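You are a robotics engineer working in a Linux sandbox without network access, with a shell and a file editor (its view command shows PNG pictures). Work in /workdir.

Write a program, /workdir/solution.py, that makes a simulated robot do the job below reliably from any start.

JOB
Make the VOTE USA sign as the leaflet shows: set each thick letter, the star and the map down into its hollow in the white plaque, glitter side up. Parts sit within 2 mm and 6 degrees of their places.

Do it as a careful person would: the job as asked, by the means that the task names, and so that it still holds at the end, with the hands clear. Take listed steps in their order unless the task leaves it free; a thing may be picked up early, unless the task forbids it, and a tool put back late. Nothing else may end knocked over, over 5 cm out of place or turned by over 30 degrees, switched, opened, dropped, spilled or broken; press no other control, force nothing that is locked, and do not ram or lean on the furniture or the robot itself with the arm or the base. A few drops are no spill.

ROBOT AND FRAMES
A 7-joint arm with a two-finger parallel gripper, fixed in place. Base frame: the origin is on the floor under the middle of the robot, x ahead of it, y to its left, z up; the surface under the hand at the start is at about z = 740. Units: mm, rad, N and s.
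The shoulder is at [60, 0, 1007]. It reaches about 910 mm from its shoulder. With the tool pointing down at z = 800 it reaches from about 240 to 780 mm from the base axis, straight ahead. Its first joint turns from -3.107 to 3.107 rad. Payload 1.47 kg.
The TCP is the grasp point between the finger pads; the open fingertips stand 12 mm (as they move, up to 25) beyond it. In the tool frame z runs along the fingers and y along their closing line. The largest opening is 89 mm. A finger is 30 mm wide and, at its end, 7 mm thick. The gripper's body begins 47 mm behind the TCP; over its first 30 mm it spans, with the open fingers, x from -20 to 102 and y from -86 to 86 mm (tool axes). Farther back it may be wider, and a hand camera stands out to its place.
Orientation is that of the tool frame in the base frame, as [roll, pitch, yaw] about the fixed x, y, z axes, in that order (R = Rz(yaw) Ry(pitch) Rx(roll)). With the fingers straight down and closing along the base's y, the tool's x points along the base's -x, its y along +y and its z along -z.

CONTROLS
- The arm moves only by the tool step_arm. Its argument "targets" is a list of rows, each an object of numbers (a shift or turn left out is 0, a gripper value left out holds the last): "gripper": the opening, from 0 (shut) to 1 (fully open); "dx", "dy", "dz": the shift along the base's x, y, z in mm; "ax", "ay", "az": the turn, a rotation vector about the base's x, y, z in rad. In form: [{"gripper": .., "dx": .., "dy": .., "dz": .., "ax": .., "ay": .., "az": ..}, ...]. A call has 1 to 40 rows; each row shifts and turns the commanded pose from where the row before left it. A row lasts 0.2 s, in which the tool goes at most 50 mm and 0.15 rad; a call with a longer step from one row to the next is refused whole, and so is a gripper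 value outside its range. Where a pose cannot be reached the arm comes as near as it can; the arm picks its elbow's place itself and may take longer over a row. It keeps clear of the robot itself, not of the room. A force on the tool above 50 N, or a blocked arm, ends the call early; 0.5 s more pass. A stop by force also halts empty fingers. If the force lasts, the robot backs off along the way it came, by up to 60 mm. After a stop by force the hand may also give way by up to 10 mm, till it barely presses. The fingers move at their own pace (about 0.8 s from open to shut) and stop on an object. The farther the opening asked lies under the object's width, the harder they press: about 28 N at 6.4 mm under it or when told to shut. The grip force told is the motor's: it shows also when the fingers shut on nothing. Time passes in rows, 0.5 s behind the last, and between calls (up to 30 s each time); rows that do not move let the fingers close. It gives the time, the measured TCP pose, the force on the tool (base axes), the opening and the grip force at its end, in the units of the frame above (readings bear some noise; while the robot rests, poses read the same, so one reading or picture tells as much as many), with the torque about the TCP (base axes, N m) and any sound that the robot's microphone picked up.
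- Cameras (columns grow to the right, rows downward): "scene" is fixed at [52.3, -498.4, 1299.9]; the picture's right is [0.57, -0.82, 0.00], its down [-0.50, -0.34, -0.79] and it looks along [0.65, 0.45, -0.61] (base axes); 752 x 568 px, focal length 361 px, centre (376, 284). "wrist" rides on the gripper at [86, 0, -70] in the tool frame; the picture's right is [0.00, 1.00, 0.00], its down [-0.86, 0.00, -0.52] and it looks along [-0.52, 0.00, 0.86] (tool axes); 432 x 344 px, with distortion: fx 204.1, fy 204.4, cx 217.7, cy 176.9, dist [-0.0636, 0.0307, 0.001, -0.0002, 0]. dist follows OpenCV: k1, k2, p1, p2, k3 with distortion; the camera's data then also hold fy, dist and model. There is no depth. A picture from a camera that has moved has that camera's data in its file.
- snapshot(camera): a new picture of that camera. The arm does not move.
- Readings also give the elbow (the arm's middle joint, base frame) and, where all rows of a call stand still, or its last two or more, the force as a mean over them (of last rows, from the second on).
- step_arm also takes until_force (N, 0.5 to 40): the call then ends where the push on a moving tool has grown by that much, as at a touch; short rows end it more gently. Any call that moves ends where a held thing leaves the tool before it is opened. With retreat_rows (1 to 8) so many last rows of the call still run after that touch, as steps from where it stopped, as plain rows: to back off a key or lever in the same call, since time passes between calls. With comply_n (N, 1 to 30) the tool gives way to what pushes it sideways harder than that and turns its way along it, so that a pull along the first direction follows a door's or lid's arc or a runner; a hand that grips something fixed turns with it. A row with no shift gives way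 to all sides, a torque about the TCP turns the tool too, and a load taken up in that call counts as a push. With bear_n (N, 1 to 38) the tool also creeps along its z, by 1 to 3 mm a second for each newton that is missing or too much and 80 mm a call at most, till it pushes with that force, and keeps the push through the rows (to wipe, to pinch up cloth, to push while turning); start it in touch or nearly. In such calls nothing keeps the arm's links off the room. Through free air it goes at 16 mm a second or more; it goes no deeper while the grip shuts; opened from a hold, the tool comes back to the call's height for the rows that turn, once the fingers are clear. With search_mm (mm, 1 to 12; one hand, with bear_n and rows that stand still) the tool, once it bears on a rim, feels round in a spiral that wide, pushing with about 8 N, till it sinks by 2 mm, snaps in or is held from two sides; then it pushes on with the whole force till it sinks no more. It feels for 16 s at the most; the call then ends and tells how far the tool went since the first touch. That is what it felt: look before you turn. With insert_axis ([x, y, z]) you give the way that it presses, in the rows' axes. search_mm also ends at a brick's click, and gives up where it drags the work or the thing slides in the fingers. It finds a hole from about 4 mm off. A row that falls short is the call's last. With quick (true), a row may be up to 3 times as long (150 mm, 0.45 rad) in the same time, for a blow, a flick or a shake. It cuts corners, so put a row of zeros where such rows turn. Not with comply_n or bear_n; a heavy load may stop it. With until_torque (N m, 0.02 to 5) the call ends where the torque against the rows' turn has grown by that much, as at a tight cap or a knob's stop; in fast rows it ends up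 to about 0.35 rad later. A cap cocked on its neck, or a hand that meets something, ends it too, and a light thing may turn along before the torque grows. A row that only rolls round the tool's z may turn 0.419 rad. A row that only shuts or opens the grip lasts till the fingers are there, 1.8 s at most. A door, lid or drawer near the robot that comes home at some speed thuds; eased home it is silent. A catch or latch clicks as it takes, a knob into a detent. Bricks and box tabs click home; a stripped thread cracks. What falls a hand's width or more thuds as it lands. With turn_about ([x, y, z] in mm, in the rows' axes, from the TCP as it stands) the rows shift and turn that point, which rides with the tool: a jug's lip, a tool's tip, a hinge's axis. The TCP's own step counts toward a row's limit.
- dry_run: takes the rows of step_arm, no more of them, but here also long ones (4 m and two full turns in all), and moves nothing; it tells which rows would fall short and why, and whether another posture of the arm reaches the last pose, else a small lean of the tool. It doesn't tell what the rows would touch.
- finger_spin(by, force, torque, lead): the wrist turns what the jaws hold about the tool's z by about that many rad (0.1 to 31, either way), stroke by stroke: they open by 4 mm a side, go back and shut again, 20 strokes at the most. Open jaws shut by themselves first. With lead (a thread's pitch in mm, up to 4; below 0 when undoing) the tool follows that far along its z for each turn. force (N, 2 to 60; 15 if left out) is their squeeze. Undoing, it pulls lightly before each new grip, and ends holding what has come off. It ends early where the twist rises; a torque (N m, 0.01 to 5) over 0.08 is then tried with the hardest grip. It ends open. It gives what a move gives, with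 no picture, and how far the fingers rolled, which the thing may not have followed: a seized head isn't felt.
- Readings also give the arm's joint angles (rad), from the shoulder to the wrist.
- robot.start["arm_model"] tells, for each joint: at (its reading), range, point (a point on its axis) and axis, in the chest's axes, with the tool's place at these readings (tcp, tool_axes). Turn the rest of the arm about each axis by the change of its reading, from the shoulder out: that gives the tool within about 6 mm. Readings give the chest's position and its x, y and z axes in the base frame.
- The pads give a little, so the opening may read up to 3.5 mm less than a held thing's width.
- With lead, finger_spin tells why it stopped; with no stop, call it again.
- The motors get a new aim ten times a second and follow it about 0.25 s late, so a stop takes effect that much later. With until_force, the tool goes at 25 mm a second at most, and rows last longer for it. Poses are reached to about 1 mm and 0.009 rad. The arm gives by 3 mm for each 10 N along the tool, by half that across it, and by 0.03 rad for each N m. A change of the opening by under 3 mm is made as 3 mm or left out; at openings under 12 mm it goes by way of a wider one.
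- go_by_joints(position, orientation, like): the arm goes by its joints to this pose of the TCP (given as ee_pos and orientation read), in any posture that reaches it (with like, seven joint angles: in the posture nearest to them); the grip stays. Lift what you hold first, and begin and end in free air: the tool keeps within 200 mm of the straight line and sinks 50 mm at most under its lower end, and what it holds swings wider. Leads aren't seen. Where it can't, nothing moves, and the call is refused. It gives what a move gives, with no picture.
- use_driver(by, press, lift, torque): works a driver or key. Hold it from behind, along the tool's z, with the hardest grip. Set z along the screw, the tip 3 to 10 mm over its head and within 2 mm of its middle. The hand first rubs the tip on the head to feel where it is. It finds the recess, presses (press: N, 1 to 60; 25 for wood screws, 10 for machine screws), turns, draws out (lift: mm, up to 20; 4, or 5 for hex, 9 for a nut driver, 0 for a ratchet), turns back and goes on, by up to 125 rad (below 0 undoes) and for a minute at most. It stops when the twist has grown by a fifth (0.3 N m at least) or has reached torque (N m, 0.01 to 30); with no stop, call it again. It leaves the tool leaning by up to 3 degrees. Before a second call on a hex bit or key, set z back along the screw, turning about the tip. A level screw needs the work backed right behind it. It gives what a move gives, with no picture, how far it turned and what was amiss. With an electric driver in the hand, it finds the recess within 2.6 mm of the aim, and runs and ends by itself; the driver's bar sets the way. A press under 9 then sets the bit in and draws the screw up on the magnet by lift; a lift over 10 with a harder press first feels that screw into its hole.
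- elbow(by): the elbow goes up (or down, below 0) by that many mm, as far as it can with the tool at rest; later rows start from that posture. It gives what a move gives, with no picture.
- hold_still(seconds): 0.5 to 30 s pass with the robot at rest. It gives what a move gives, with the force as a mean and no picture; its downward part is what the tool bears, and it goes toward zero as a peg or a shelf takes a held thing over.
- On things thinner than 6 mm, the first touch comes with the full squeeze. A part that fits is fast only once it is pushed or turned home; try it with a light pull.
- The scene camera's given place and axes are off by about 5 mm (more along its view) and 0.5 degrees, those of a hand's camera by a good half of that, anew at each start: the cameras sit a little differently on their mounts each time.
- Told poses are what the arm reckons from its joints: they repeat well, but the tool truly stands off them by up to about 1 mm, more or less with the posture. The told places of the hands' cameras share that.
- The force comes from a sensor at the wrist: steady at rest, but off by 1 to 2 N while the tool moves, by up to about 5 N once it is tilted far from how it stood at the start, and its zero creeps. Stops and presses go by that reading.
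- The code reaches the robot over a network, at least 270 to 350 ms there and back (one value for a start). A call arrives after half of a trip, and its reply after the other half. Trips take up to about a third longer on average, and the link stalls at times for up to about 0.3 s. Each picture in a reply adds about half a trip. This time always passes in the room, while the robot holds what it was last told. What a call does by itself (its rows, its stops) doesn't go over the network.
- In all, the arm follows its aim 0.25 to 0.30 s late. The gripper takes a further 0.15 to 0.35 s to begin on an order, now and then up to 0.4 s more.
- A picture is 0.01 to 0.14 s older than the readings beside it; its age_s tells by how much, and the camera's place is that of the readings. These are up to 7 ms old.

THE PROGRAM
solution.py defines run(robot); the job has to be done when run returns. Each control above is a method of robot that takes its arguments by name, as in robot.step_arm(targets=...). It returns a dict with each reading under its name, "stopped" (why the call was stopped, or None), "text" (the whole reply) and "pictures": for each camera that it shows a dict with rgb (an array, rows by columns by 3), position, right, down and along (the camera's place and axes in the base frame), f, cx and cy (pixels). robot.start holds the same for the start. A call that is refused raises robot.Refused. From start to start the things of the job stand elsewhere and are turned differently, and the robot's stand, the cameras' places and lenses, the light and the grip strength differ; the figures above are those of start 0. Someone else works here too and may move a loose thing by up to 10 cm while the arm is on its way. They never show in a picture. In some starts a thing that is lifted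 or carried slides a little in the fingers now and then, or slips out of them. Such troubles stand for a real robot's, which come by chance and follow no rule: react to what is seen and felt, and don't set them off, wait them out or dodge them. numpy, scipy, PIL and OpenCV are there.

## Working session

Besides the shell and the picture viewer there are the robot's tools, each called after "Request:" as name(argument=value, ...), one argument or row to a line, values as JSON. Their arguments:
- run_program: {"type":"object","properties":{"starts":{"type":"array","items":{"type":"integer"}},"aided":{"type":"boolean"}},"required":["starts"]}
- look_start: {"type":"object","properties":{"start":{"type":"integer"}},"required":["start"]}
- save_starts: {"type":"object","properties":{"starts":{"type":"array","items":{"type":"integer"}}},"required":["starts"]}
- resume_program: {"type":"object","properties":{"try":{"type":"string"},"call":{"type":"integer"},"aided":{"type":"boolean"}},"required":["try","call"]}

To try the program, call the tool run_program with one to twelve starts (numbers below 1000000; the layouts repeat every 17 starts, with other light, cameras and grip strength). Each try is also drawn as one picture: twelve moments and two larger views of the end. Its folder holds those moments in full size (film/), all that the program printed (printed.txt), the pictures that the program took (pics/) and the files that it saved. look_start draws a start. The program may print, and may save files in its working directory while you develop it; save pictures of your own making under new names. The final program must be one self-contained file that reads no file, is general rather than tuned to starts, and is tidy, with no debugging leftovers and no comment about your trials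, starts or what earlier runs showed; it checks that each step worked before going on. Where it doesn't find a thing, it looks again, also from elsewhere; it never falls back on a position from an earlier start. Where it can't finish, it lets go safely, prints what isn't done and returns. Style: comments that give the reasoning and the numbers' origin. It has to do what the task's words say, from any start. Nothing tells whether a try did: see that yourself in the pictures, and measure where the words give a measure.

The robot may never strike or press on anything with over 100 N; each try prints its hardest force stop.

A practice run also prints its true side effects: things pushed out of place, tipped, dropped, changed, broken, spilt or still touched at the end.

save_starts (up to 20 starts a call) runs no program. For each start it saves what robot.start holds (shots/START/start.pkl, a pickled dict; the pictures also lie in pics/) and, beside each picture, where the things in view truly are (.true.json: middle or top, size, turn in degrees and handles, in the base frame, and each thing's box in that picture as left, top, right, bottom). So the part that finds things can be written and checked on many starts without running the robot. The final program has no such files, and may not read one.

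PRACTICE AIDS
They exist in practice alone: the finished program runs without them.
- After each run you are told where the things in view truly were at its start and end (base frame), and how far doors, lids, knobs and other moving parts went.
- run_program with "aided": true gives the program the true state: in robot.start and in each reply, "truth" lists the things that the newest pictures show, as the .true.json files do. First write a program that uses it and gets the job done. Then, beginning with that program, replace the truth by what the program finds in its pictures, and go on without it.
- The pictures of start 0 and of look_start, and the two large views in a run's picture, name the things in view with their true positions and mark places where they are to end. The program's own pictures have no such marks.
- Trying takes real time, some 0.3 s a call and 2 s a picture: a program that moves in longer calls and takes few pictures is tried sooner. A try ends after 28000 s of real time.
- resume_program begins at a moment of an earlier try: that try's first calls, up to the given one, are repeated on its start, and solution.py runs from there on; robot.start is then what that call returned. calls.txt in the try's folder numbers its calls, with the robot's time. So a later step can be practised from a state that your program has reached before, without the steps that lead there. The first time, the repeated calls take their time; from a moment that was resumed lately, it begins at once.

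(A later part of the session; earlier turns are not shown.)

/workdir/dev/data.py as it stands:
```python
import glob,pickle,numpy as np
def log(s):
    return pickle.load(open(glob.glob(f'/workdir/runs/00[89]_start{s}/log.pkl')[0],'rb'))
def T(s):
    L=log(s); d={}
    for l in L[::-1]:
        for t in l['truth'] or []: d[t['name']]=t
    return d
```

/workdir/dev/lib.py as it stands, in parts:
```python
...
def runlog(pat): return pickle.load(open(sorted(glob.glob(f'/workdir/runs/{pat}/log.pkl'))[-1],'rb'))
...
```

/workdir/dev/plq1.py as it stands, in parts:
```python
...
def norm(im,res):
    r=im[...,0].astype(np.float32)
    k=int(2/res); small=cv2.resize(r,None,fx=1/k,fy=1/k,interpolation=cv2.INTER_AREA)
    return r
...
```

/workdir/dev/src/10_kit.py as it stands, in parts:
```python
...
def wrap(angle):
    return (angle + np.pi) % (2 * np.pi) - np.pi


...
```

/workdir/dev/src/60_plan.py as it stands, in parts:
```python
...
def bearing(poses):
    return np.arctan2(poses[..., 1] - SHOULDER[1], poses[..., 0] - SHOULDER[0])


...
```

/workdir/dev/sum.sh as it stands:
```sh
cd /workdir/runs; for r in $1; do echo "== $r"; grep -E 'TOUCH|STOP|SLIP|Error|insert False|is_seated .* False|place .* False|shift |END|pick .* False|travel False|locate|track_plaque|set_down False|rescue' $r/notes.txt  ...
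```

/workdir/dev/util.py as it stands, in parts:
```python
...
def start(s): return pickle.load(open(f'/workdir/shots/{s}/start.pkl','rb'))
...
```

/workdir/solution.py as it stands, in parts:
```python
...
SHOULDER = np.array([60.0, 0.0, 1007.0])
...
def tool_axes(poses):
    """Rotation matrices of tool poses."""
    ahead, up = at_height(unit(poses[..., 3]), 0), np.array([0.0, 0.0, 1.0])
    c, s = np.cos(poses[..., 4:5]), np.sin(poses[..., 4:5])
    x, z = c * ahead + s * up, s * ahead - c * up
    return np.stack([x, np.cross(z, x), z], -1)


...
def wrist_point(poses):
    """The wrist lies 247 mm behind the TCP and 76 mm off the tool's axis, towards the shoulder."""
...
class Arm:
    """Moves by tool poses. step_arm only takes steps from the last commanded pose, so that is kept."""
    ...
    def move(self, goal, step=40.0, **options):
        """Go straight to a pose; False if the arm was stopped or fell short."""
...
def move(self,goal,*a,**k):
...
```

```bash
cd /workdir; sh dev/sum.sh '015_*'; grep -E 'drag' runs/015_start18/notes.txt | head -20
```

```text
== 015_start18
V(-0.09 0.32 z0 n4) O(0.57 0.37 z0 n1) [shift T False] 
     227 STOP lower_to/drag/make_room [ 0.29 -0.27  5.85 -0.   -0.  ] [-0.1, -0.7, 1.9] 0.0 stopped in row 21: the force on the tool changed by as much as was asked; the com
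[shift T True] T(-0.18 -0.13 z-0 n8) E(0.22 -0.12 z1 n1) 
     386 STOP go/travel/pick [-27.52  25.22  -0.23  -1.91   0.15] [0.3, -0.1, 0.6] 43.2  reach
[travel False ] [pick U False] 
     398 STOP go/travel/pick [-43.96 -11.61  -0.3   -0.73   0.08] [-0.2, -0.7, 0.4] 43.2  reach
[travel False ] [pick U False] 
     410 STOP go/travel/pick [-44.16 -11.61  -0.6   -0.72   0.08] [0.2, -0.5, 0.8] 43.7  reach
[travel False ] [pick U False] 
     422 STOP go/travel/pick [-44.16 -11.61  -0.5   -0.72   0.08] [0.5, -0.4, 0.4] 42.8  reach
[travel False ] [pick U False] 
     433 STOP go/travel/pick [-43.96 -12.01  -0.7   -0.72   0.08] [0.4, -0.8, 0.5] 43.2  reach
[travel False ] [pick U False] 
     446 STOP go/travel/pick [-44.26 -12.01  -0.8   -0.73   0.08] [0.6, -0.5, 0.6] 42.8  reach
[travel False ] [pick U False] 
     457 STOP go/travel/pick [-44.26 -12.11  -0.5   -0.72   0.08] [0.8, -0.3, 1.3] 43.7  reach
[travel False ] [pick U False] 
     469 STOP go/travel/pick [-43.56 -11.81  -1.2   -0.72   0.08] [0.1, -1.0, 0.7] 43.2  reach
[travel False ] [pick U False] 
     481 STOP go/travel/pick [-44.46 -11.81  -0.9   -0.72   0.08] [0.6, -0.6, 1.2] 43.2  reach
[travel False ] [pick U False] 
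     493 STOP go/travel/pick [-44.06 -12.11  -0.6   -0.72   0.08] [0.4, -0.5, 0.4] 43.2  reach
[travel False ] [pick U False] [place U False] 
     504 STOP go/travel/pick [-60.13 -16.51  -0.23  -1.57   0.23] [0.3, -0.6, 0.5] 51.5  reach
[travel False ] [pick S False] 
     514 STOP go/travel/pick [-59.   -16.66  -0.43  -1.57   0.23] [0.8, -0.7, 0.6] 51.5  reach
[travel False ] [pick S False] 
     525 STOP go/travel/pick [-59.95 -15.45  -0.23  -1.57   0.23] [0.1, -0.8, 1.0] 51.5  reach
[travel False ] [pick S False] 
     535 STOP go/travel/pick [-59.53 -15.98  -0.23  -1.57   0.23] [0.3, -0.6, 0.6] 51.5  reach
[travel False ] [pick S False] 
     545 STOP go/travel/pick [-59.84 -15.92  -0.23  -1.57   0.23] [0.3, -0.8, 1.0] 50.4  reach
[travel False ] [pick S False] 
     556 STOP go/travel/pick [-59.17 -15.9   -0.43  -1.57   0.23] [0.6, -0.6, 0.6] 50.8  reach
[travel False ] [pick S False] 
     566 STOP go/travel/pick [-59.5  -15.79   0.37  -1.57   0.23] [0.6, -0.7, 0.4] 50.8  reach
[travel False ] [pick S False] 
     577 STOP go/travel/pick [-59.72 -15.73  -0.53  -1.57   0.22] [-0.1, -0.7, 0.6] 50.8  reach
[travel False ] [pick S False] 
     588 STOP go/travel/pick [-58.88 -15.21  -0.03  -1.56   0.23] [0.4, -0.8, 1.1] 50.8  reach
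[travel False ] [pick S False] 
     598 STOP go/travel/pick [-60.06 -16.37  -0.43  -1.58   0.22] [0.6, -0.9, 0.6] 50.8  reach
[travel False ] [pick S False] [place S False] 
     627 STOP go/travel/insert [  7.58 -49.3    0.47  -0.93   0.01] [0.4, -0.8, 0.3] 40.0  reach
[travel False ] [insert False ] 
     666 STOP go/travel/insert [  7.54 -49.26   0.47  -0.93  -0.  ] [0.3, -0.9, 1.0] 40.0  reach
[travel False ] [insert False ] 
     704 STOP go/travel/insert [  6.76 -47.71   0.57  -0.92   0.01] [0.4, -0.4, 0.4] 40.0  reach
[travel False ] [insert False ] 
     730 STOP go/travel/pick [-24.18  11.76  -0.43  -1.22   0.1 ] [0.2, -0.3, 0.9] 49.9  reach
[travel False ] [pick A False] 
     732 STOP go/travel/look_down [-6.36 70.61  0.67  0.02 -0.15] [0.2, -0.9, 0.9] 49.9  reach
[travel False ] 
     734 STOP go/travel/look_down [-24.46  47.62   1.17  -0.25  -0.39] [-0.3, -1.3, 0.8] 49.9  reach
[travel False ] 
     737 STOP go/travel/look_down [-54.43  35.08   0.97  -1.03  -0.39] [0.4, -0.7, 0.9] 49.9  reach
[travel False ] 
     739 STOP go/travel/look_down [-46.63  63.9    0.97  -0.51   0.11] [0.6, -0.5, 0.5] 49.9  reach
[travel False ] 
     742 STOP go/travel/look_down [-41.47  69.28 -59.03  -0.51  -0.14] [0.7, -0.4, 0.6] 49.9  reach
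[travel False ] 
     761 STOP go/travel/pick [-31.68  -2.22   1.37  -1.23   0.12] [0.0, -0.5, 1.0] 49.9  reach
[travel False ] [pick A False] 
     763 STOP go/travel/look_down [-14.26  58.92   1.77   0.01  -0.13] [0.2, -0.2, 0.8] 49.9  reach
[travel False ] 
     765 STOP go/travel/look_down [-31.46  37.03   1.97  -0.25  -0.38] [0.0, -0.4, 0.7] 49.9  reach
[travel False ] 
     768 STOP go/travel/look_down [-61.73  24.6    1.97  -1.03  -0.38] [0.1, -0.2, 0.8] 49.9  reach
[travel False ] 
     782 STOP go/travel/pick [-18.08   4.24  -0.93  -1.27   0.23] [0.2, -0.3, 0.5] 49.9  reach
[travel False ] [pick A False] 
     785 STOP go/travel/look_down [-0.66 67.49 -0.83 -0.02 -0.02] [0.2, -0.2, 0.6] 49.9  reach
[travel False ] 
     795 STOP go/travel/pick [-19.78 -33.42  -0.03  -1.39   0.46] [0.1, -0.1, 0.3] 49.9  reach
[travel False ] [pick A False] 
     806 STOP go/travel/pick [-31.12 -48.87   0.37  -1.33   0.22] [0.3, -0.3, 0.9] 49.9  reach
[travel False ] [pick A False] 
     808 STOP go/travel/look_down [-13.9   13.78  -0.53  -0.09  -0.03] [0.4, -0.1, 0.7] 49.9  reach
[travel False ] 
     818 STOP go/travel/pick [-19.86 -34.4   -0.13  -1.4    0.47] [0.1, -0.3, 0.5] 49.9  reach
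[travel False ] [pick A False] 
     828 STOP go/travel/pick [-31.41 -49.64   0.47  -1.34   0.22] [0.6, 0.3, 0.7] 49.9  reach
[travel False ] [pick A False] [place A False] 
     831 STOP go/travel/look_down [-297.     -2.36   -0.23    0.43   -0.04] [0.3, -0.4, 1.0] 49.9  reach
[travel False ] 
     834 STOP go/travel/look_down [-221.57   -5.95   -0.43    0.51    0.15] [0.5, 0.2, 0.8] 49.9  reach
[travel False ] 
     836 STOP go/travel/look_down [-195.67  -19.88   -0.03    0.22   -0.09] [0.6, 0.1, 1.0] 49.9  reach
[travel False ] 
     838 STOP go/travel/look_down [-207.32  -10.98   -0.73   -0.05   -0.34] [0.3, -0.1, 1.0] 49.9  reach
[travel False ] 
     842 STOP go/travel/look_down [-66.15 -10.46 -19.93   0.24  -0.02] [-0.2, -0.7, 1.2] 49.9  reach
[travel False ] 
     844 STOP go/travel/look_down [-53.7  -16.97 -12.13   0.3   -0.16] [0.2, -0.2, 0.9] 49.9  reach
[travel False ] 
     845 STOP go/travel/look_down [-10.19 -11.24 -12.23  -0.22   0.09] [0.3, -0.4, 1.1] 49.9  reach
[travel False ] 
     846 STOP go/travel/look_down [ -4.54 -26.57 -12.03   0.04   0.08] [0.3, -0.1, 0.9] 49.9  reach
[travel False ] 
     856 STOP go/travel/look_down [-15.41 -15.58  -1.13  -0.     0.  ] [0.2, 0.0, 1.2] 88.8  reach
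[travel False ] 
     857 STOP go/travel/look_down [-24.53  -5.89  -0.13  -0.15  -0.13] [0.7, 0.3, 0.9] 88.8  reach
[travel False ] 
     860 STOP go/travel/look_down [-30.8    1.58  -0.23  -0.4   -0.12] [0.1, -0.5, 1.0] 88.8  reach
[travel False ] 
     862 STOP go/travel/look_down [ 25.51 -25.91  -0.33  -0.12   0.11] [0.5, -0.1, 0.5] 88.8  reach
[travel False ] 
     864 STOP go/travel/look_down [-107.74  -88.74   -0.93   -0.12    0.11] [-0.1, -0.3, 1.2] 88.8  reach
[travel False ] 
     867 STOP go/travel/look_down [-59.39 -91.02  -0.73   0.58   0.1 ] [-0.2, 0.2, 0.7] 88.8  reach
[travel False ] 
     868 STOP go/travel/look_down [ -89.97 -110.73   -1.93   -0.46   -0.14] [0.2, -0.2, 0.7] 88.8  reach
[travel False ] 
     869 STOP go/travel/look_down [-83.88 -82.96  -2.03  -0.43  -0.32] [-0.1, -0.1, 0.9] 88.8  reach
[travel False ] [locate star None] [place star False] 
     920 STOP go/travel/pick [-42.48  -0.22  -0.03  -1.46   0.16] [0.1, -0.9, 0.7] 50.8  reach
[travel False ] [pick map False] 
     930 STOP go/travel/pick [-46.91 -44.21  -1.33  -1.46   0.24] [0.3, -0.4, 0.6] 50.8  reach
[travel False ] [pick map False] 
     939 STOP go/travel/pick [-45.55 -46.21  -0.13  -1.46   0.24] [-0.2, -1.0, 0.6] 50.8  reach
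[travel False ] [pick map False] 
     949 STOP go/travel/pick [-44.98 -45.07   0.17  -1.46   0.24] [0.0, -0.7, 0.7] 50.8  reach
[travel False ] [pick map False] 
     959 STOP go/travel/pick [-44.88 -45.22  -0.63  -1.46   0.24] [0.4, -0.6, 0.6] 50.8  reach
[travel False ] [pick map False] 
     968 STOP go/travel/pick [-45.   -44.88   0.07  -1.46   0.24] [0.3, -0.7, 0.7] 50.8  reach
[travel False ] [pick map False] 
     978 STOP go/travel/pick [-45.8  -45.51  -0.43  -1.46   0.24] [-0.4, -1.0, 1.0] 50.8  reach
[travel False ] [pick map False] 
     988 STOP go/travel/pick [-45.64 -45.61  -0.63  -1.46   0.24] [-0.3, -0.2, 0.5] 50.8  reach
[travel False ] [pick map False] 
     997 STOP go/travel/pick [-44.32 -44.44  -0.03  -1.46   0.24] [0.5, -0.7, 0.7] 50.8  reach
[travel False ] [pick map False] 
    1007 STOP go/travel/pick [-45.58 -45.28   0.17  -1.46   0.24] [0.3, -0.6, 0.8] 50.8  reach
[travel False ] [pick map False] [place map False] 
    1008 END VOTE 757.73 cpu 52.86
== 015_start19
[shift V True] V(0.30 0.08 z0 n1) O(-0.19 0.30 z4 n3) [insert False ] O(-0.36 -0.02 z0 n7) [pick T False] [shift T True] T(0.49 0.54 z0 n7) E(0.09 -0.58 z0 n4) U(-0.24 -0.10 z6 n2) U(0.93 0.30 z0 n2) S(0.09 0.15 z5 n1) S(0.64 0.27 z5 n5) S(0.07 0.19 z5 n2) S(0.44 0.16 z0 n2) A(0.63 0.15 z0 n3) star(0.10 0.51 z5 n2) star(1.28 -0.23 z6 n3) star(-0.03 0.50 z5 n3) star(0.19 0.47 z0 n2) map(0.35 -0.00 z-0 n1) 
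     778 END VOTEUSAstarmap 757.93 cpu 30.38
== 015_start20

     127 STOP go/travel/pick [-13.79   6.11  -0.23  -0.22   0.02] [-0.1, 0.0, -0.3] 50.0 stopped in row 12: the arm was blocked; the commanded pose is now the measured one 
[travel False ] [pick V False] 
     147 STOP go/travel/pick [-4.3   2.04  1.37 -0.05  0.01] [0.2, -1.0, -0.2] 50.0 stopped in row 13: the arm was blocked; the commanded pose is now the measured one 
[travel False ] [pick V False] V(0.49 -0.44 z0 n9) O(0.04 0.12 z-0 n4) T(-0.12 0.01 z0 n9) E(-0.05 0.32 z0 n2) U(-0.18 0.21 z6 n2) U(-0.21 0.29 z0 n4) S(0.05 0.81 z0 n5) A(-0.22 0.32 z0 n3) [shift star False] 
     563 STOP go/travel/drag [-8.31  7.18 -0.43  0.01 -0.  ] [0.7, 0.3, 0.6] 0.0 stopped in row 6: the arm was blocked; the commanded pose is now the measured one 
[travel False ] [place star False] map(0.03 -0.13 z6 n1) map(-0.07 -0.63 z6 n2) map(0.90 0.14 z6 n4) map(0.32 -0.78 z6 n5) map(0.04 0.47 z6 n7) map(0.06 -0.17 z-0 n4) 
     655 END VOTEUSAmap 757.43 cpu 27.57
== 015_start27

      30 STOP go/circle_plaque/learn_place [-0.05  0.3   0.3  -0.09 -0.  ] [-0.1, 0.2, 0.0] 88.8  reach
V(0.38 0.02 z0 n2) 
     196 SLIP O go/travel/insert [358.4  445.   809.7    2.29   0.  ] 27.6 stopped in row 13: the held thing left the tool; the commanded pose is now the measured one
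[locate O None] [place O False] 
     309 SLIP T go/travel/insert [416.2  381.1  809.5   -0.17   0.  ] 18.9 stopped in row 19: the held thing left the tool; the commanded pose is now the measured one
[locate T None] [place T False] 
     416 STOP lower_to/insert/attempt [1.71 0.04 5.2  0.   0.  ] [0.1, 0.2, 0.6] 27.9 stopped in row 8: the force on the tool changed by as much as was asked; the commanded 
E(0.33 0.24 z14 n6) [insert False ] E(0.52 -0.32 z0 n8) U(-0.02 -0.53 z6 n3) U(-0.67 -0.61 z1 n3) S(0.24 -0.09 z6 n3) S(-0.47 -0.69 z-0 n1) [shift A False] 
     634 STOP lower_to/drag/make_room [-1.26 -1.01  5.99  0.   -0.  ] [-0.2, 1.1, -0.8] 0.0 stopped in row 21: the force on the tool changed by as much as was asked; the com

     675 STOP lower_to/insert/attempt [ 0.92 -1.   14.8  -0.01 -0.  ] [0.2, 0.3, 1.2] 39.6 stopped in row 3: the force on the tool changed by as much as was asked; the comma
A(0.31 0.51 z23 n6) [insert False ] 
     733 STOP lower_to/insert/attempt [ 2.18 -2.14 15.41 -0.   -0.  ] [0.2, 0.9, 1.5] 39.3 stopped in row 3: the force on the tool changed by as much as was asked; the comma
A(-0.01 -0.25 z24 n7) [insert False ] 
     792 STOP lower_to/insert/attempt [ 2.87 -4.67 13.8  -0.   -0.01] [0.0, 0.6, 1.6] 39.9 stopped in row 3: the force on the tool changed by as much as was asked; the comma
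A(-0.03 0.29 z22 n5) [insert False ] 
     849 STOP lower_to/insert/attempt [ 3.53 -5.3  13.7  -0.   -0.  ] [0.0, 0.4, 1.0] 39.9 stopped in row 3: the force on the tool changed by as much as was asked; the comma
A(-0.15 0.50 z22 n6) [insert False ] 
     906 STOP lower_to/insert/attempt [ 3.41 -5.48 13.29 -0.    0.  ] [0.0, 0.7, 0.4] 41.1 stopped in row 3: the force on the tool changed by as much as was asked; the comma
A(0.39 0.15 z22 n10) [insert False ] 
     968 STOP lower_to/insert/attempt [ 3.64 -7.41 13.51  0.01  0.  ] [0.3, 1.0, 0.5] 41.1 stopped in row 3: the force on the tool changed by as much as was asked; the comma
A(0.78 0.26 z22 n6) [insert False ] [travel False ] [set_down False ] [travel False ] [set_down False ] [shift A True] 
    1055 STOP go/travel/insert [   0.93 -101.39   -0.23    0.53    0.  ] [0.0, 0.0, -0.6] 39.9  reach
[travel False ] [insert False ] 
    1070 STOP go/travel/look_down [19.66 -0.05 -0.23  0.   -0.07] [-0.3, 0.7, -0.7] 50.1  reach
[travel False ] 
    1097 STOP go/travel/insert [   1.34 -102.12   -0.53    0.52    0.  ] [-0.3, -0.2, -0.4] 39.9  reach
[travel False ] [insert False ] [place A False] 
    1122 STOP go/travel/pick [-39.44   0.32   0.17  -1.05   0.15] [-0.2, 0.7, -0.6] 52.8  reach
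[travel False ] [pick star False] 
    1132 STOP go/travel/pick [-39.05  -9.75   0.57  -0.94   0.16] [0.0, 0.6, -0.3] 52.8  reach
[travel False ] [pick star False] 
    1133 STOP go/travel/look_down [21.96  7.4  -0.83  0.54 -0.09] [-0.2, 0.7, -0.4] 52.8 stopped in row 2: the arm was blocked; the commanded pose is now the measured one 
[travel False ] 
    1137 STOP go/travel/look_down [  1.88 -25.62   0.07   0.72  -0.04] [0.6, 1.0, -0.2] 52.8  reach
[travel False ] 
    1150 STOP go/travel/pick [-50.14  -3.07   1.67  -0.83   0.17] [-0.2, 0.6, -0.7] 52.8 stopped in row 5: the arm was blocked (hand on something outside); the commanded pos
[travel False ] [pick star False] 
    1160 STOP go/travel/pick [-42.99  -9.03   0.67  -1.07   0.17] [-0.1, 0.6, -0.5] 52.8 stopped in row 6: the arm was blocked; the commanded pose is now the measured one re
[travel False ] [pick star False] 
    1170 STOP go/travel/pick [-42.93 -10.     0.87  -1.06   0.17] [-0.3, 0.7, -0.7] 52.8 stopped in row 6: the arm was blocked; the commanded pose is now the measured one re
[travel False ] [pick star False] 
    1180 STOP go/travel/pick [-40.23  -4.67   1.77  -0.93   0.16] [-0.2, 0.5, -0.6] 52.8 stopped in row 6: the arm was blocked (hand on something outside); the commanded pos
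[travel False ] [pick star False] 
    1190 STOP go/travel/pick [-39.73  -5.61   0.97  -0.96   0.16] [-0.3, 0.6, -0.7] 52.8 stopped in row 6: the arm was blocked; the commanded pose is now the measured one re
[travel False ] [pick star False] 
    1191 STOP go/travel/look_down [21.68 10.93  0.47  0.51 -0.08] [0.0, 0.9, -0.5] 52.8 stopped in row 3: the arm was blocked; the commanded pose is now the measured one 
[travel False ] 
    1194 STOP go/travel/look_down [-17.16 -44.92   0.47   1.32  -0.05] [0.0, 1.0, -0.3] 52.8  reach
[travel False ] 
    1204 STOP go/travel/pick [-53.4   -9.24   0.17  -0.89   0.17] [-0.2, 0.6, -0.7] 52.8 stopped in row 5: the arm was blocked; the commanded pose is now the measured one re
[travel False ] [pick star False] 
    1214 STOP go/travel/pick [-41.44  -2.45   3.57  -0.95   0.17] [0.1, 0.9, -0.9] 52.8 stopped in row 6: the arm was blocked (hand on something outside); the commanded pose
[travel False ] [pick star False] 
    1224 STOP go/travel/pick [-40.37  -6.84   1.77  -0.98   0.16] [-0.3, 0.7, -0.7] 52.8 stopped in row 6: the arm was blocked; the commanded pose is now the measured one re
[travel False ] [pick star False] [place star False] 
    1226 STOP go/travel/look_down [128.15  87.21   1.67   0.01  -0.09] [0.2, 0.7, -0.7] 52.8 stopped in row 1: the arm was blocked; the commanded pose is now the measured on
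[travel False ] 
    1229 STOP go/travel/look_down [28.51  0.03  0.77  0.35 -0.02] [0.3, 1.4, 0.3] 52.8  reach
[travel False ] 
    1235 STOP go/travel/look_down [-11.98  38.56   1.47  -0.37  -0.  ] [-0.2, 0.8, -0.9] 52.8 stopped in row 13: the arm was blocked (forearm on something outside); the comm
[travel False ] 
    1238 STOP go/travel/look_down [-2.06  7.95  0.17 -0.    0.03] [-0.1, 0.4, -0.7] 52.8 stopped in row 4: the arm was blocked (hand on something outside); the commanded pos
[travel False ] map(0.19 0.17 z6 n6) map(-0.59 -0.30 z5 n2) map(-0.80 -0.34 z5 n2) map(-0.56 -0.43 z5 n1) map(-0.09 0.37 z6 n5) map(0.24 -0.48 z6 n5) map(-0.56 0.49 z6 n1) map(-1.16 -0.81 z5 n6) [insert False ] map(0.05 -0.40 z6 n6) map(-0.81 0.17 z6 n1) map(0.88 0.26 z6 n3) map(0.17 -0.94 z6 n1) map(0.13 0.92 z6 n1) map(0.38 -0.61 z6 n6) map(-0.62 0.32 z7 n3) map(-0.73 -1.05 z6 n5) map(0.58 0.75 z6 n4) map(0.65 -1.50 z6 n5) map(-0.18 1.50 z7 n5) map(1.14 -0.54 z6 n6) map(-1.39 -0.09 z6 n2) [insert False ] map(-0.10 -0.10 z5 n6) map(-0.42 -0.26 z5 n6) map(0.31 0.20 z6 n3) map(0.11 -1.11 z5 n2) map(-0.28 1.30 z6 n8) map(0.51 -0.38 z6 n2) map(-0.38 -0.12 z6 n1) map(-0.97 -1.44 z6 n4) map(1.51 0.62 z6 n2) map(0.49 -1.32 z6 n5) map(-0.37 1.00 z6 n1) map(1.43 -0.24 z6 n3) map(-1.49 0.18 z6 n3) [insert False ] map(0.06 -0.03 z6 n2) map(-0.48 0.04 z6 n3) map(0.70 0.15 z6 n2) map(-0.36 -0.80 z5 n3) map(0.18 0.62 z6 n2) map(0.45 -0.76 z6 n5) map(-0.50 0.21 z6 n8) map(-0.85 -1.00 z6 n2) map(0.80 1.11 z6 n3) map(0.79 -0.96 z6 n1) map(-0.69 1.00 z6 n2) map(1.18 -0.14 z6 n4) map(-1.45 0.14 z6 n2) [insert False ] map(0.16 -0.09 z6 n1) map(-0.48 -0.10 z5 n1) map(0.82 0.32 z6 n6) map(-0.35 -0.52 z5 n1) map(0.40 0.57 z6 n2) map(0.40 -0.85 z6 n2) map(-0.60 0.22 z6 n4) map(-0.66 -0.74 z6 n2) map(1.04 0.72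 z6 n1) map(0.18 -1.54 z6 n4) map(-0.32 0.97 z6 n6) map(1.19 -0.41 z6 n5) map(-1.32 -0.18 z6 n2) [insert False ] 
    1993 STOP go/travel/look_down [-49.16 -37.82  -0.13  -0.12  -0.  ] [0.2, 1.4, 0.0] 88.8  reach
[travel False ] 
    1994 STOP go/travel/look_down [-25.55 -57.83  -0.33  -0.38  -0.  ] [0.3, 1.3, -0.5] 88.8  reach
[travel False ] 
    2008 STOP go/travel/look_down [ 53.31 -54.05   0.17  -0.     0.  ] [0.2, 1.5, -0.4] 88.8  reach
[travel False ] 
    2010 STOP go/travel/look_down [ 31.72 -71.53   0.17   0.26  -0.25] [0.2, 1.3, -0.2] 88.8  reach
[travel False ] 
    2040 STOP go/travel/look_down [-110.99  -89.88   -0.93    0.     -0.21] [0.3, 1.6, -0.2] 88.8  reach
[travel False ] 
    2041 STOP go/travel/look_down [-79.43 -45.31   0.27   0.24  -0.37] [0.3, 1.6, -0.5] 88.8  reach
[travel False ] 
    2057 STOP go/travel/look_down [26.51 12.01  0.27  0.06  0.  ] [0.7, 1.2, -0.3] 88.8  reach
[travel False ] 
    2060 STOP go/travel/look_down [-5.71 -0.85  0.77  0.44 -0.18] [0.4, 1.4, 0.2] 88.8  reach
[travel False ] [locate map None] [place map False] 
    2068 END VEUS 757.63 cpu 90.44
== 015_start30
V(-0.18 -0.10 z6 n5) V(0.67 0.42 z6 n3) V(-0.05 -0.34 z0 n2) O(0.19 -0.09 z5 n2) O(0.44 -0.28 z0 n1) T(-0.04 -0.87 z6 n1) T(-0.29 -0.79 z6 n5) T(0.13 -0.79 z6 n1) T(0.08 -1.01 z6 n5) T(-0.52 0.51 z1 n2) E(0.10 -0.05 z5 n2) E(-0.49 0.15 z5 n2) E(0.08 -0.18 z0 n1) U(0.03 -0.12 z5 n2) U(0.02 -0.33 z5 n1) U(-0.69 -0.15 z6 n3) U(0.09 0.56 z6 n2) U(-0.26 -0.33 z0 n1) S(0.05 0.13 z5 n5) S(0.47 -0.49 z1 n1) [travel False ] [set_down False ] [travel False ] [set_down False ] [shift A True] A(0.41 -0.33 z-0 n3) star(0.43 -0.04 z6 n3) star(0.75 0.25 z6 n2) star(-0.65 0.44 z6 n4) star(0.24 1.20 z6 n5) star(-0.05 -0.64 z0 n3) map(0.21 -0.20 z0 n4) 
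     757 END VOTEUSAstarmap 758.13 cpu 26.95
  213    dragging_way T (array([863.38, 186.73, 782.85,   0.87,   0.87]), array([ -3.72, -39.83]))
  227 STOP lower_to/drag/make_room [ 0.29 -0.27  5.85 -0.   -0.  ] [-0.1, -0.7, 1.9] 0.0 stopped in row 21: the force on the tool changed by as much as was asked; the commanded pose now lies on the row's line, as far along as the tool got 
  231   dragmove [-0.18  0.46  2.   -0.    0.  ] [0.0, 0.4, 4.5]
  232    drag T True
```

View /workdir/runs/015_start18/film.png

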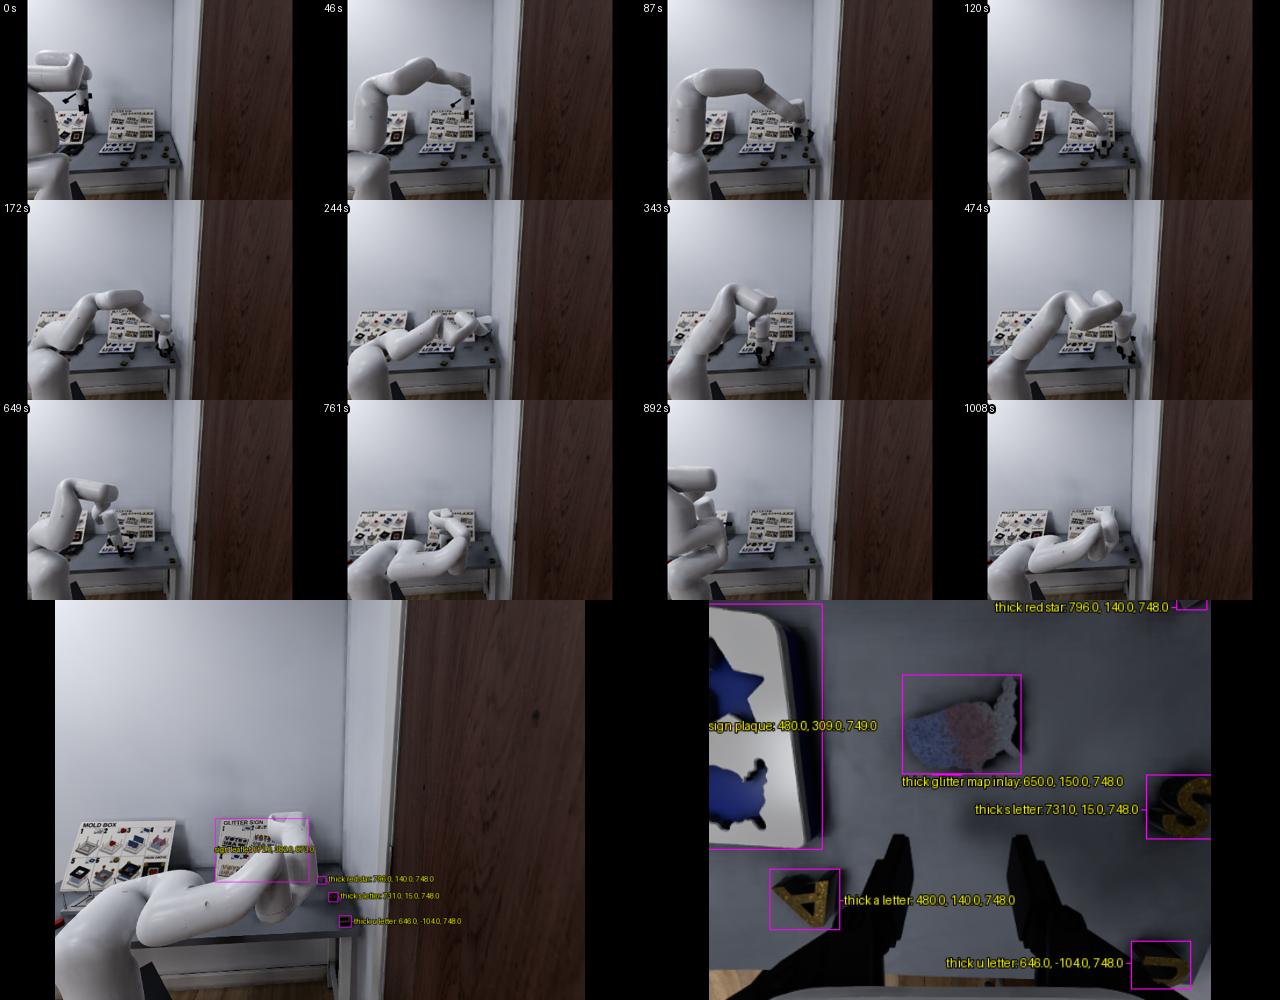

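```bash
cd /workdir/dev; cat > t17.py <<'E'
from lib import *
L=runlog(sys.argv[1]); a,b=int(sys.argv[2]),int(sys.argv[3])
for i,l in enumerate(L):
    r=l['r']
    if a<=r['time']<=b:
        R=Rotation.from_euler('xyz',r['orientation']).as_matrix()
        yaw=np.arctan2(R[0,1],-R[1,1]); p=np.array(r['ee_pos'])
        print(i,'%4.0f'%r['time'],l['tag'][:22].ljust(22),p.round(),'%.2f %.2f'%(wrap(yaw-bearing(p)),np.arcsin(R[2,0])),np.array(r['joint angles']),np.array(r['elbow']).round())
E
python3 t17.py 015_start18 190 400; python3 - <<'E'
import pickle
s=pickle.load(open('/workdir/shots/0/start.pkl','rb'))
print(s['arm_model'])
E
```

```text
31  213 look_down/locate/attem [828. 133. 810.] 0.87 0.50 [-0.15  1.23  0.54  0.8  -0.09  0.9  -1.01] [ 352.  -16. 1063.]
32  237 look_down/locate/attem [808. 118. 810.] 0.37 0.25 [ 0.18  1.08 -0.1   0.91  0.22  0.94 -0.49] [ 339.   46. 1099.]
33  242 pick/shift/make_room   [862. 152. 810.] 0.71 0.74 [-0.06  1.22  0.34  0.86  0.42  0.63 -1.2 ] [ 353.   -0. 1061.]
34  249 pick/shift/make_room   [863. 152. 771.] 0.70 0.74 [-0.05  1.31  0.36  0.8   0.42  0.6  -1.23] [ 356.    3. 1034.]
35  279 look_down/locate/attem [325. 190. 809.] -0.36 0.25 [ 0.15  0.1   0.68  2.45  2.67 -0.44 -2.18] [ 124.   43. 1294.]
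36  285 pick/attempt/place     [389. 205. 810.] -0.21 -0.00 [ 0.19  0.48  0.48  1.95  2.83 -0.79 -2.64] [ 228.   57. 1246.]
37  290 pick/attempt/place     [389. 205. 771.] -0.21 -0.00 [ 0.12  0.58  0.6   1.98  2.65 -0.73 -2.47] [ 252.   53. 1228.]
38  297 insert/attempt/place   [504. 330. 810.] -1.45 -0.00 [ 0.48  1.09  0.44  0.88  2.73 -1.24 -1.5 ] [ 300.  150. 1100.]
39  302 insert/attempt/place   [504. 330. 792.] -1.45 -0.01 [ 0.47  1.11  0.44  0.89  2.72 -1.21 -1.49] [ 302.  150. 1094.]
40  331 look_down/locate/attem [363. 172. 810.] -1.31 0.25 [ 0.47  0.33  0.34  2.19  2.59 -0.72 -1.12] [ 178.   79. 1268.]
41  338 pick/attempt/place     [410. 125. 810.] 0.11 0.00 [-0.21  0.47  0.72  2.04  2.7  -0.78 -2.82] [ 232.   -2. 1250.]
42  343 pick/attempt/place     [410. 125. 771.] 0.12 0.00 [-0.27  0.6   0.82  2.08  2.49 -0.74 -2.63] [ 258.  -14. 1229.]
43  351 insert/attempt/place   [533. 300. 809.] -1.38 0.00 [ 0.37  1.16  0.61  0.81  2.56 -1.3  -1.51] [ 315.  132. 1084.]
44  356 insert/attempt/place   [534. 301. 792.] -1.38 0.00 [ 0.37  1.19  0.61  0.81  2.55 -1.27 -1.51] [ 317.  133. 1077.]
45  380 look_down/locate/attem [598. -56. 810.] -0.68 0.25 [-0.18  0.78  0.32  1.41  2.61 -0.87 -2.01] [ 300.  -28. 1181.]
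46  393 look_down/locate/attem [ 578. -102.  810.] 0.20 0.25 [-0.57  0.71  0.55  1.57  2.68 -0.73 -3.01] [ 265.  -98. 1199.]
{'at': [0.84701, 0.00454, 0.03421, 1.86227, -0.00052, 1.27374, -2.26107], 'range': [[-3.05433, 3.05433], [-2.02458, 2.05949], [-3.05433, 3.05433], [-0.05236, 3.15905], [-3.05433, 3.05433], [-1.65806, 3.10669], [-3.05433, 3.05433]], 'point': [[60.0, 0.0, 0.0], [60.0, 0.0, 0.0], [60.9, 1.0, 293.0], [94.3, 41.5, 292.8], [317.1, 311.7, 266.9], [317.1, 311.7, 266.9], [365.5, 370.4, 170.0]], 'axis': [[0.0, 0.0, 1.0], [-0.7493, 0.6623, 0.0], [0.0031, 0.0035, 1.0], [-0.7715, 0.6362, 0.0002], [0.6085, 0.7379, -0.2918], [-0.7716, 0.6361, -0.0003], [0.0008, 0.0006, -1.0]], 'slides': [False, False, False, False, False, False, False], 'tcp': [365.7, 370.5, 20.2], 'tool_axes': [[-1.0, -0.0008, -0.0008], [-0.0008, 1.0, 0.0006], [0.0008, 0.0006, -1.0]]}
```

```bash
cd /workdir/dev; python3 t17.py 015_start20 95 160;  python3 t17.py 015_start20 530 570; grep -E 'blocked' ../runs/015_start20/notes.txt; grep -n -i 'blocked' ../runs/015_start20/*.txt | grep -v notes | cut -c1-400 | head
```

```text
18   96 look_down/search/run   [693. 302. 909.] 0.08 0.25 [ 0.36  0.68  0.11  1.33 -0.06  0.89 -0.05] [ 268.   85. 1203.]
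19  101 look_down/search/run   [466. 316. 911.] -0.14 0.25 [ 0.49  0.07  0.18  2.22 -0.08  0.61  0.21] [ 117.   42. 1296.]
20  105 look_down/search/run   [368. 218. 910.] -0.10 0.25 [ 0.5  -0.41  0.13  2.69  0.05  0.6   0.07] [  -3.  -26. 1297.]
21  110 look_down/search/run   [247. 338. 910.] -0.55 0.25 [ 0.62 -0.39  0.5   2.62  0.07  0.65  0.54] [ -10.  -19. 1296.]
22  116 look_down/locate/attem [612. 192. 809.] -0.34 0.25 [ 0.2   0.46  0.16  1.99 -0.33  0.48  0.61] [ 233.   43. 1246.]
23  137 look_down/locate/attem [612. 192. 809.] -0.33 0.25 [ 0.58  0.47 -0.24  2.    0.03  0.46  0.35] [ 216.   87. 1245.]
24  158 look_down/locate/attem [611. 193. 809.] -0.33 0.25 [ 0.7   0.48 -0.36  2.    0.15  0.45  0.27] [ 209.  102. 1244.]
57  531 insert/attempt/place   [300. 464. 810.] -1.95 -0.00 [ 1.28  0.39 -0.2   2.02  0.11  0.73  1.87] [ 116.  150. 1258.]
58  535 insert/attempt/place   [300. 465. 793.] -1.96 -0.00 [ 1.28  0.43 -0.19  2.03  0.12  0.69  1.87] [ 118.  158. 1252.]
59  558 look_down/locate/attem [696. 241. 810.] -0.10 0.70 [ 0.48  0.68 -0.22  1.9  -0.58 -0.15  0.7 ] [ 263.   93. 1204.]
60  569 look_down/locate/attem [525. 166. 809.] 0.44 0.25 [-0.21  0.26  0.52  2.35 -0.02  0.34 -0.49] [ 182.    1. 1279.]
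  127 STOP go/travel/pick [-13.79   6.11  -0.23  -0.22   0.02] [-0.1, 0.0, -0.3] 50.0 stopped in row 12: the arm was blocked; the commanded pose is now the measured one 
  147 STOP go/travel/pick [-4.3   2.04  1.37 -0.05  0.01] [0.2, -1.0, -0.2] 50.0 stopped in row 13: the arm was blocked; the commanded pose is now the measured one 
  563 STOP go/travel/drag [-8.31  7.18 -0.43  0.01 -0.  ] [0.7, 0.3, 0.6] 0.0 stopped in row 6: the arm was blocked; the commanded pose is now the measured one 
```

```bash
cd /workdir/runs/015_start20; ls . film | head -40; sed -n '/ 11[0-9] /,/ 17[0-9] /p' notes.txt | cut -c1-200 | head -30; grep -E '^ +5[4-7][0-9] ' notes.txt | cut -c1-200; grep -n -E ' 12[0-9]\.| 56[0-9]\.' calls.txt | cut -c1-250 | head -20
```

```text
.:
calls.txt
film
film.png
log.pkl
notes.txt
pics
printed.txt
solution.py

film:
00_0s.png
01_25s.png
02_56s.png
03_96s.png
04_122s.png
05_161s.png
06_203s.png
07_259s.png
08_322s.png
09_444s.png
10_550s.png
11_656s.png
  110 #21 look_down/search/run [247.4  338.3  910.2    0.52   0.25]
  110    recognise (3, 'V0.57 O0.25 T0.90 E0.53 U0.51 S0.32 A0.52 star0.38 map0.33')
  116 #22 look_down/locate/attempt [611.7  191.5  808.9   -0.     0.25]
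  116    recognise (1, 'V0.89 T0.57 E0.20 U0.28 S0.24 A0.48 map0.20')
  116    setting_grip V (array([674.49, 193.59, 770.82,   2.88,   0.  ]), np.float64(39.9), np.float64(0.0))
  127 STOP go/travel/pick [-13.79   6.11  -0.23  -0.22   0.02] [-0.1, 0.0, -0.3] 50.0 stopped in row 12: the arm was blocked; the commanded pose is now the measured one 
  128    travel False
  128    pick V False
  137 #23 look_down/locate/attempt [611.9  192.3  808.9    0.     0.25]
  137    recognise (0, 'V0.88 T0.53 E0.29 U0.35 S0.26 A0.45 map0.31')
  137    setting_grip V (array([674.5 , 193.56, 770.82,   2.88,   0.  ]), np.float64(39.9), np.float64(0.0))
  147 STOP go/travel/pick [-4.3   2.04  1.37 -0.05  0.01] [0.2, -1.0, -0.2] 50.0 stopped in row 13: the arm was blocked; the commanded pose is now the measured one 
  148    travel False
  148    pick V False
  158 #24 look_down/locate/attempt [611.   193.1  809.2    0.01   0.25]
  158    recognise (0, 'V0.86 T0.47 E0.21 U0.37 S0.24 A0.49 star0.21 map0.30')
  158    setting_grip V (array([674.57, 193.51, 770.82,   2.88,   0.  ]), np.float64(39.9), np.float64(0.0))
  168 #25 pick/attempt/place [674.7  194.5  809.9    2.87   0.  ]
  168    fit pick V [  -4.19    1.08 -179.3 ] -1.75 0.83
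  175 #26 pick/attempt/place [674.5  193.2  770.7    2.88   0.  ]
  540 TOUCH A -0.22 0.32 0.17 0.42 3 from -0.06 0.04 
  543    insert True
  552    feel 10.1
  552    is_seated A True
  552    place A True
  558 #59 look_down/locate/attempt [695.8  240.8  809.9    0.27   0.7 ]
  558    recognise (3, 'star0.81 map0.35')
  558    setting_grip star None
  558    shifting_grip star None
  558    shift star False
  558    dragging_way star (array([791.21, 321.92, 783.92,   0.87,   0.5 ]), array([-92.13, -91.71]))
  563 STOP go/travel/drag [-8.31  7.18 -0.43  0.01 -0.  ] [0.7, 0.3, 0.6] 0.0 stopped in row 6: the arm was blocked; the commanded pose is now the measured one 
  564    travel False
  564    drag star False
  564    place star False
  569 #60 look_down/locate/attempt [524.8  165.6  809.3    0.79   0.25]
  569    recognise (0, 'star0.30 map0.84')
  569    setting_grip map (array([569.87, 213.23, 770.75,   1.8 ,   0.  ]), np.float64(40.57948160361513), np.float64(0.0))
  576 #61 pick/attempt/place [569.7 213.3 810.    1.8   0. ]
  576    fit pick map [  -0.22   -1.51 -156.  ] -1.58 0.82
59:59 122.5 s step_arm
60:60 123.8 s elbow
61:61 126.9 s step_arm
62:62 128.4 s elbow
297:297 560.8 s step_arm
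298:298 562.9 s step_arm
299:299 564.4 s elbow
300:300 567.0 s step_arm
301:301 569.1 s step_arm
302:302 569.4 s snapshot
```

```bash
cd /workdir/runs; ls -d 014*; cat 014*/solution.py | tail -40; cut -c1-200 014*/printed.txt | head -60; cat ../dev/t13.py
```

```text
014_start19
                return
            miss += np.cross(self.lean, lever) * [1, 1, 0]  # as it would be without the lean
            if np.linalg.norm(miss) > COARSE:
                self.lean, shift = np.zeros(3), 0.8 * miss
            else:
                self.lean, shift = np.cross(lever, miss) / max(lever @ lever, 1), np.zeros(3)
            if not self.move(self.aim + np.r_[shift, turn, 0]):
                return

    def open_to(self, opening):
        self.gripped = None
        self.reading = self.robot.step_arm(targets=[{"gripper": float(min(opening / FULL_OPENING, 1))}])

    def grip(self):
        self.open_to(0)
        self.gripped = self.opening

    def look(self):
        picture = self.robot.snapshot(camera="wrist")["pictures"]["wrist"]
        return View(picture, self.mount, (self.position, self.rotation, self.opening))

np.set_printoptions(suppress=True, precision=2, linewidth=200)
def swivel(r):
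    pos,R=np.array(r['ee_pos']),Rotation.from_euler('xyz',r['orientation']).as_matrix(); axis=R[:,2]; w=pos-247*axis-SHOULDER; w/=np.linalg.norm(w)
    e=np.array(r['elbow'])-SHOULDER; side=np.cross([0,0,1],w); side/=np.linalg.norm(side); up=np.cross(w,side)
    return np.degrees(np.arctan2(e@side,e@up))
def run(robot):
    arm=Arm(robot); o=open('notes.txt','w')
    def rec(tag):
        r=arm.reading; print(tag,'%.1f'%r['time'],arm.pose-arm.aim,'sw %.0f'%swivel(r),np.array(r['joint angles']),r['stopped'] or '',file=o,flush=True)
    def up():
        arm.reading=robot.elbow(by=300); rec('   elbow'); 
    rec('start'); print(robot.start['arm_model'],file=o); up(); print(arm.reading['text'][:600],file=o)
    for g in [(330,440,1043,-1.3,0),(330,440,1043,3.3,0),(340,470,850,2.5,0),(560,100,860,2,0),(442,146,860,0,0),(700,230,860,0,.25),(350,300,830,-1.5,0),(400,150,830,2.5,0)]:
        arm.move(g); rec('move'); up()
    arm.move((350,300,860,0,0)); rec('move')
    b=float(bearing(arm.aim)); j=arm.reading['joint angles']
    arm.reading=robot.go_by_joints(position=arm.reading['ee_pos'],orientation=arm.reading['orientation'],like=[b,j[1],0,j[3],0,j[5],b]); rec('joints')
    for g in [(700,230,860,0,.25),(350,300,830,-1.5,0),(400,150,830,2.5,0)]:
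        arm.move(g); rec('move')
from lib import *
def swivel(r):
    pos,R,_=hand_of(r); axis=R[:,2]; w=pos-247*axis-SHOULDER; w/=np.linalg.norm(w)
    e=np.array(r['elbow'])-SHOULDER; side=np.cross([0,0,1],w); side/=np.linalg.norm(side); up=np.cross(w,side)
    return np.degrees(np.arctan2(e@side,e@up))
if __name__=='__main__':
  for run in sys.argv[1:]:
    L=runlog(run); print(run,' '.join('%d/%.0f'%(swivel(l['r']),10*l['r']['joint angles'][2]) for l in L[::2]))
```

```bash
cd /workdir/runs; cut -c1-170 014*/notes.txt | grep -v "^{" | head -50
```

```text
start 0.0 [0. 0. 0. 0. 0.] sw -42 [ 1.51 -0.66 -1.1   1.97 -0.58  1.52 -2.59] 
   elbow 1.5 [-0.2 -0.3 -0.8 -0.   0. ] sw -14 [ 0.9  -0.29 -0.74  2.   -0.2   1.36 -2.92] 
time: 1.5
ee_pos: [478.5, 20.2, 1054.9]
orientation: [3.141, 0.0, 3.14]
force: [0.2, 0.0, 0.2]
moment: [0.01, 0.04, 0.02]
opening: 88.7
gripper_force: 0.0
joint angles: [0.904, -0.291, -0.745, 2.002, -0.199, 1.361, -2.918]
elbow: [59.0, -58.8, 1299.1]
out of reach, approached as far as the arm can: row 1
chest position: [0.1, -0.1, 1007.1]
chest axes: [[1.0, 0.0, 0.0], [0.0, 1.0, 0.0], [0.0, 0.0, 1.0]]
move 9.6 [ 1.6  1.  -1.6 -0.  -0. ] sw -2 [ 0.84  0.13  0.19  1.67 -0.03  1.34  2.34] 
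   elbow 10.8 [ 1.7  0.8 -1.4  0.   0. ] sw -2 [ 0.84  0.13  0.19  1.67 -0.03  1.34  2.34] 
move 19.1 [ 1.6  0.8 -1.8  0.   0. ] sw -3 [ 0.68  0.14  0.37  1.67 -0.05  1.34 -2.24] 
   elbow 20.2 [ 1.4  0.8 -1.8 -0.   0. ] sw -3 [ 0.68  0.14  0.37  1.67 -0.05  1.34 -2.24] 
move 22.7 [ 1.8  0.5 -1.9 -0.   0. ] sw -7 [ 0.78  0.41  0.28  1.87 -0.14  0.88 -1.37] 
   elbow 23.9 [ 1.7  0.5 -1.9 -0.   0. ] sw -7 [ 0.78  0.41  0.28  1.87 -0.14  0.88 -1.38] 
move 27.3 [ 1.3  0.3 -1.8  0.  -0. ] sw 0 [ 0.21  0.27 -0.01  2.03  0.    0.84 -1.8 ] 
   elbow 28.5 [ 1.1  0.7 -1.8  0.  -0. ] sw 0 [ 0.21  0.27 -0.01  2.04  0.    0.84 -1.8 ] 
move 32.8 [ 0.5  1.9 -1.4  0.  -0. ] sw -0 [ 0.4  -0.03 -0.04  2.42  0.    0.76  0.37] 
   elbow 34.0 [ 0.8  1.6 -1.4  0.  -0. ] sw -0 [ 0.4  -0.03 -0.04  2.42  0.    0.76  0.36] 
move 36.4 [ 0.6  1.4 -2.3 -0.   0. ] sw 4 [ 0.46  0.67 -0.12  1.49 -0.03  0.75  0.39] 
   elbow 37.6 [ 0.7  1.4 -1.8 -0.   0. ] sw 4 [ 0.46  0.67 -0.12  1.5  -0.03  0.75  0.39] 
move 41.1 [ 0.4  1.2 -1.2  0.   0. ] sw 1 [ 1.03  0.06 -0.23  2.41  0.01  0.67  2.29] 
   elbow 42.3 [ 0.9  1.2 -1.1  0.   0. ] sw 1 [ 1.03  0.06 -0.23  2.41  0.01  0.67  2.29] 
move 49.6 [ 0.5  2.3 -1.5  0.   0. ] sw -2 [ 0.8  -0.08 -0.38  2.58 -0.04  0.64 -2.05] 
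   elbow 50.8 [ 0.4  2.5 -1.5  0.   0. ] sw -2 [ 0.8  -0.08 -0.38  2.57 -0.04  0.64 -2.05] 
move 55.9 [ 0.3  2.1 -1.2 -0.  -0. ] sw -0 [ 0.84 -0.01 -0.04  2.39  0.01  0.76  0.8 ] 
joints 57.0 [ 0.4  2.  -1.3  0.  -0. ] sw -0 [ 0.84 -0.01 -0.04  2.39  0.01  0.76  0.8 ] 
move 60.1 [ 1.   1.9 -1.1  0.  -0. ] sw 5 [ 0.48  0.67 -0.15  1.49  0.01  0.75  0.37] 
move 63.5 [ 0.  1. -1. -0.  0.] sw 1 [ 1.07  0.06 -0.27  2.42  0.02  0.66  2.29] 
move 70.8 [-0.2  2.7 -1.   0.   0. ] sw -2 [ 0.84 -0.09 -0.43  2.58 -0.06  0.65 -2.03] 
```

```bash
cd /workdir; cat dev/src/[0-7]*.py > solution.py; cat >> solution.py <<'E'

np.set_printoptions(suppress=True, precision=2, linewidth=200)
def swivel(r):
    pos,R=np.array(r['ee_pos']),Rotation.from_euler('xyz',r['orientation']).as_matrix(); axis=R[:,2]; w=pos-247*axis-SHOULDER; w/=np.linalg.norm(w)
    e=np.array(r['elbow'])-SHOULDER; side=np.cross([0,0,1],w); side/=np.linalg.norm(side); up=np.cross(w,side)
    return np.degrees(np.arctan2(e@side,e@up))
def run(robot):
    arm=Arm(robot); o=open('notes.txt','w')
    def rec(tag):
        r=arm.reading; print(tag,'%.1f'%r['time'],arm.pose-arm.aim,'sw %.0f'%swivel(r),np.array(r['joint angles']),r['stopped'] or '',file=o,flush=True)
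    def joints(g):
        g=np.array(g,float); b=float(bearing(wrist_point(g))); j=arm.reading['joint angles']
        try:
            arm.reading=robot.go_by_joints(position=g[:3].tolist(),orientation=Rotation.from_matrix(tool_axes(g)).as_euler('xyz').tolist(),like=[b,j[1],0,j[3],0,j[5],float(b-g[3])])
            arm.aim,arm.aim_axes=g,tool_axes(g)
            rec('joints %s'%g)
        except robot.Refused as e: print('refused',g,str(e)[:300],file=o)
    rec('start'); joints(arm.aim); print(arm.reading['text'],file=o)
    for g in [(450,100,1050,0,0),(450,100,900,0,0),(450,100,900,2.8,0),(450,100,900,-2.4,0),(550,100,850,-2.4,0),(550,100,850,0.2,0.25),(550,100,850,0.2,0.5),(550,100,850,0.2,0.75),(550,100,850,0.6,0.75),(550,100,850,1.2,0.75),(450,100,850,1.2,0.75),(450,100,850,0.6,0.75),(450,100,850,0.2,0.87),(450,100,850,-0.4,0.87),(450,100,850,0,0),(300,250,850,0.8,0.25),(300,250,850,0.8,0.5),(450,100,850,0,0)]:
        joints(g)
    arm.move(arm.aim+[0,0,10,0,0]); rec('move')
    arm.move((550,100,850,2.8,0)); rec('move'); joints(arm.aim)
    print(robot.dry_run(targets=[dict(dx=10)]),file=o)
E
```

```text
(no output)
```

Request:
run_program(
  starts=[19],
  aided=true,
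)

```text
start 19: the program ran to its end; ended at 64 s after 23 calls; force stops 0; side effects: none; picture: runs/016_start19/film.png
truly, at the start (base frame, mm): sign plaque middle [338.0, 474.0, 749.0], turned 117.0 degrees; thick v letter middle [818.0, 245.0, 748.0], turned -177.0 degrees; thick o letter middle [582.0, 44.0, 748.0], turned -161.0 degrees; thick t letter middle [747.0, 132.0, 748.0], turned -59.0 degrees; thick e letter middle [678.0, 100.0, 748.0], turned -44.0 degrees; thick u letter middle [466.0, 143.0, 748.0], turned 19.0 degrees; thick s letter middle [534.0, 288.0, 748.0], turned -17.0 degrees; thick a letter middle [396.0, 269.0, 748.0], turned 25.0 degrees; thick red star middle [660.0, 195.0, 748.0], turned 165.0 degrees; thick glitter map inlay middle [586.0, 146.0, 748.0], turned -46.0 degrees
truly, at the end (base frame, mm): sign plaque middle [338.0, 474.0, 749.0], turned 117.0 degrees; thick v letter middle [818.0, 245.0, 748.0], turned -177.0 degrees; thick o letter middle [582.0, 44.0, 748.0], turned -161.0 degrees; thick t letter middle [747.0, 132.0, 748.0], turned -59.0 degrees; thick e letter middle [678.0, 100.0, 748.0], turned -44.0 degrees; thick u letter middle [466.0, 143.0, 748.0], turned 19.0 degrees; thick s letter middle [534.0, 288.0, 748.0], turned -17.0 degrees; thick a letter middle [396.0, 269.0, 748.0], turned 25.0 degrees; thick red star middle [660.0, 195.0, 748.0], turned 165.0 degrees; thick glitter map inlay middle [586.0, 146.0, 748.0], turned -46.0 degrees; sign leaflet middle [629.0, 499.0, 873.0], turned -45.0 degrees
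```

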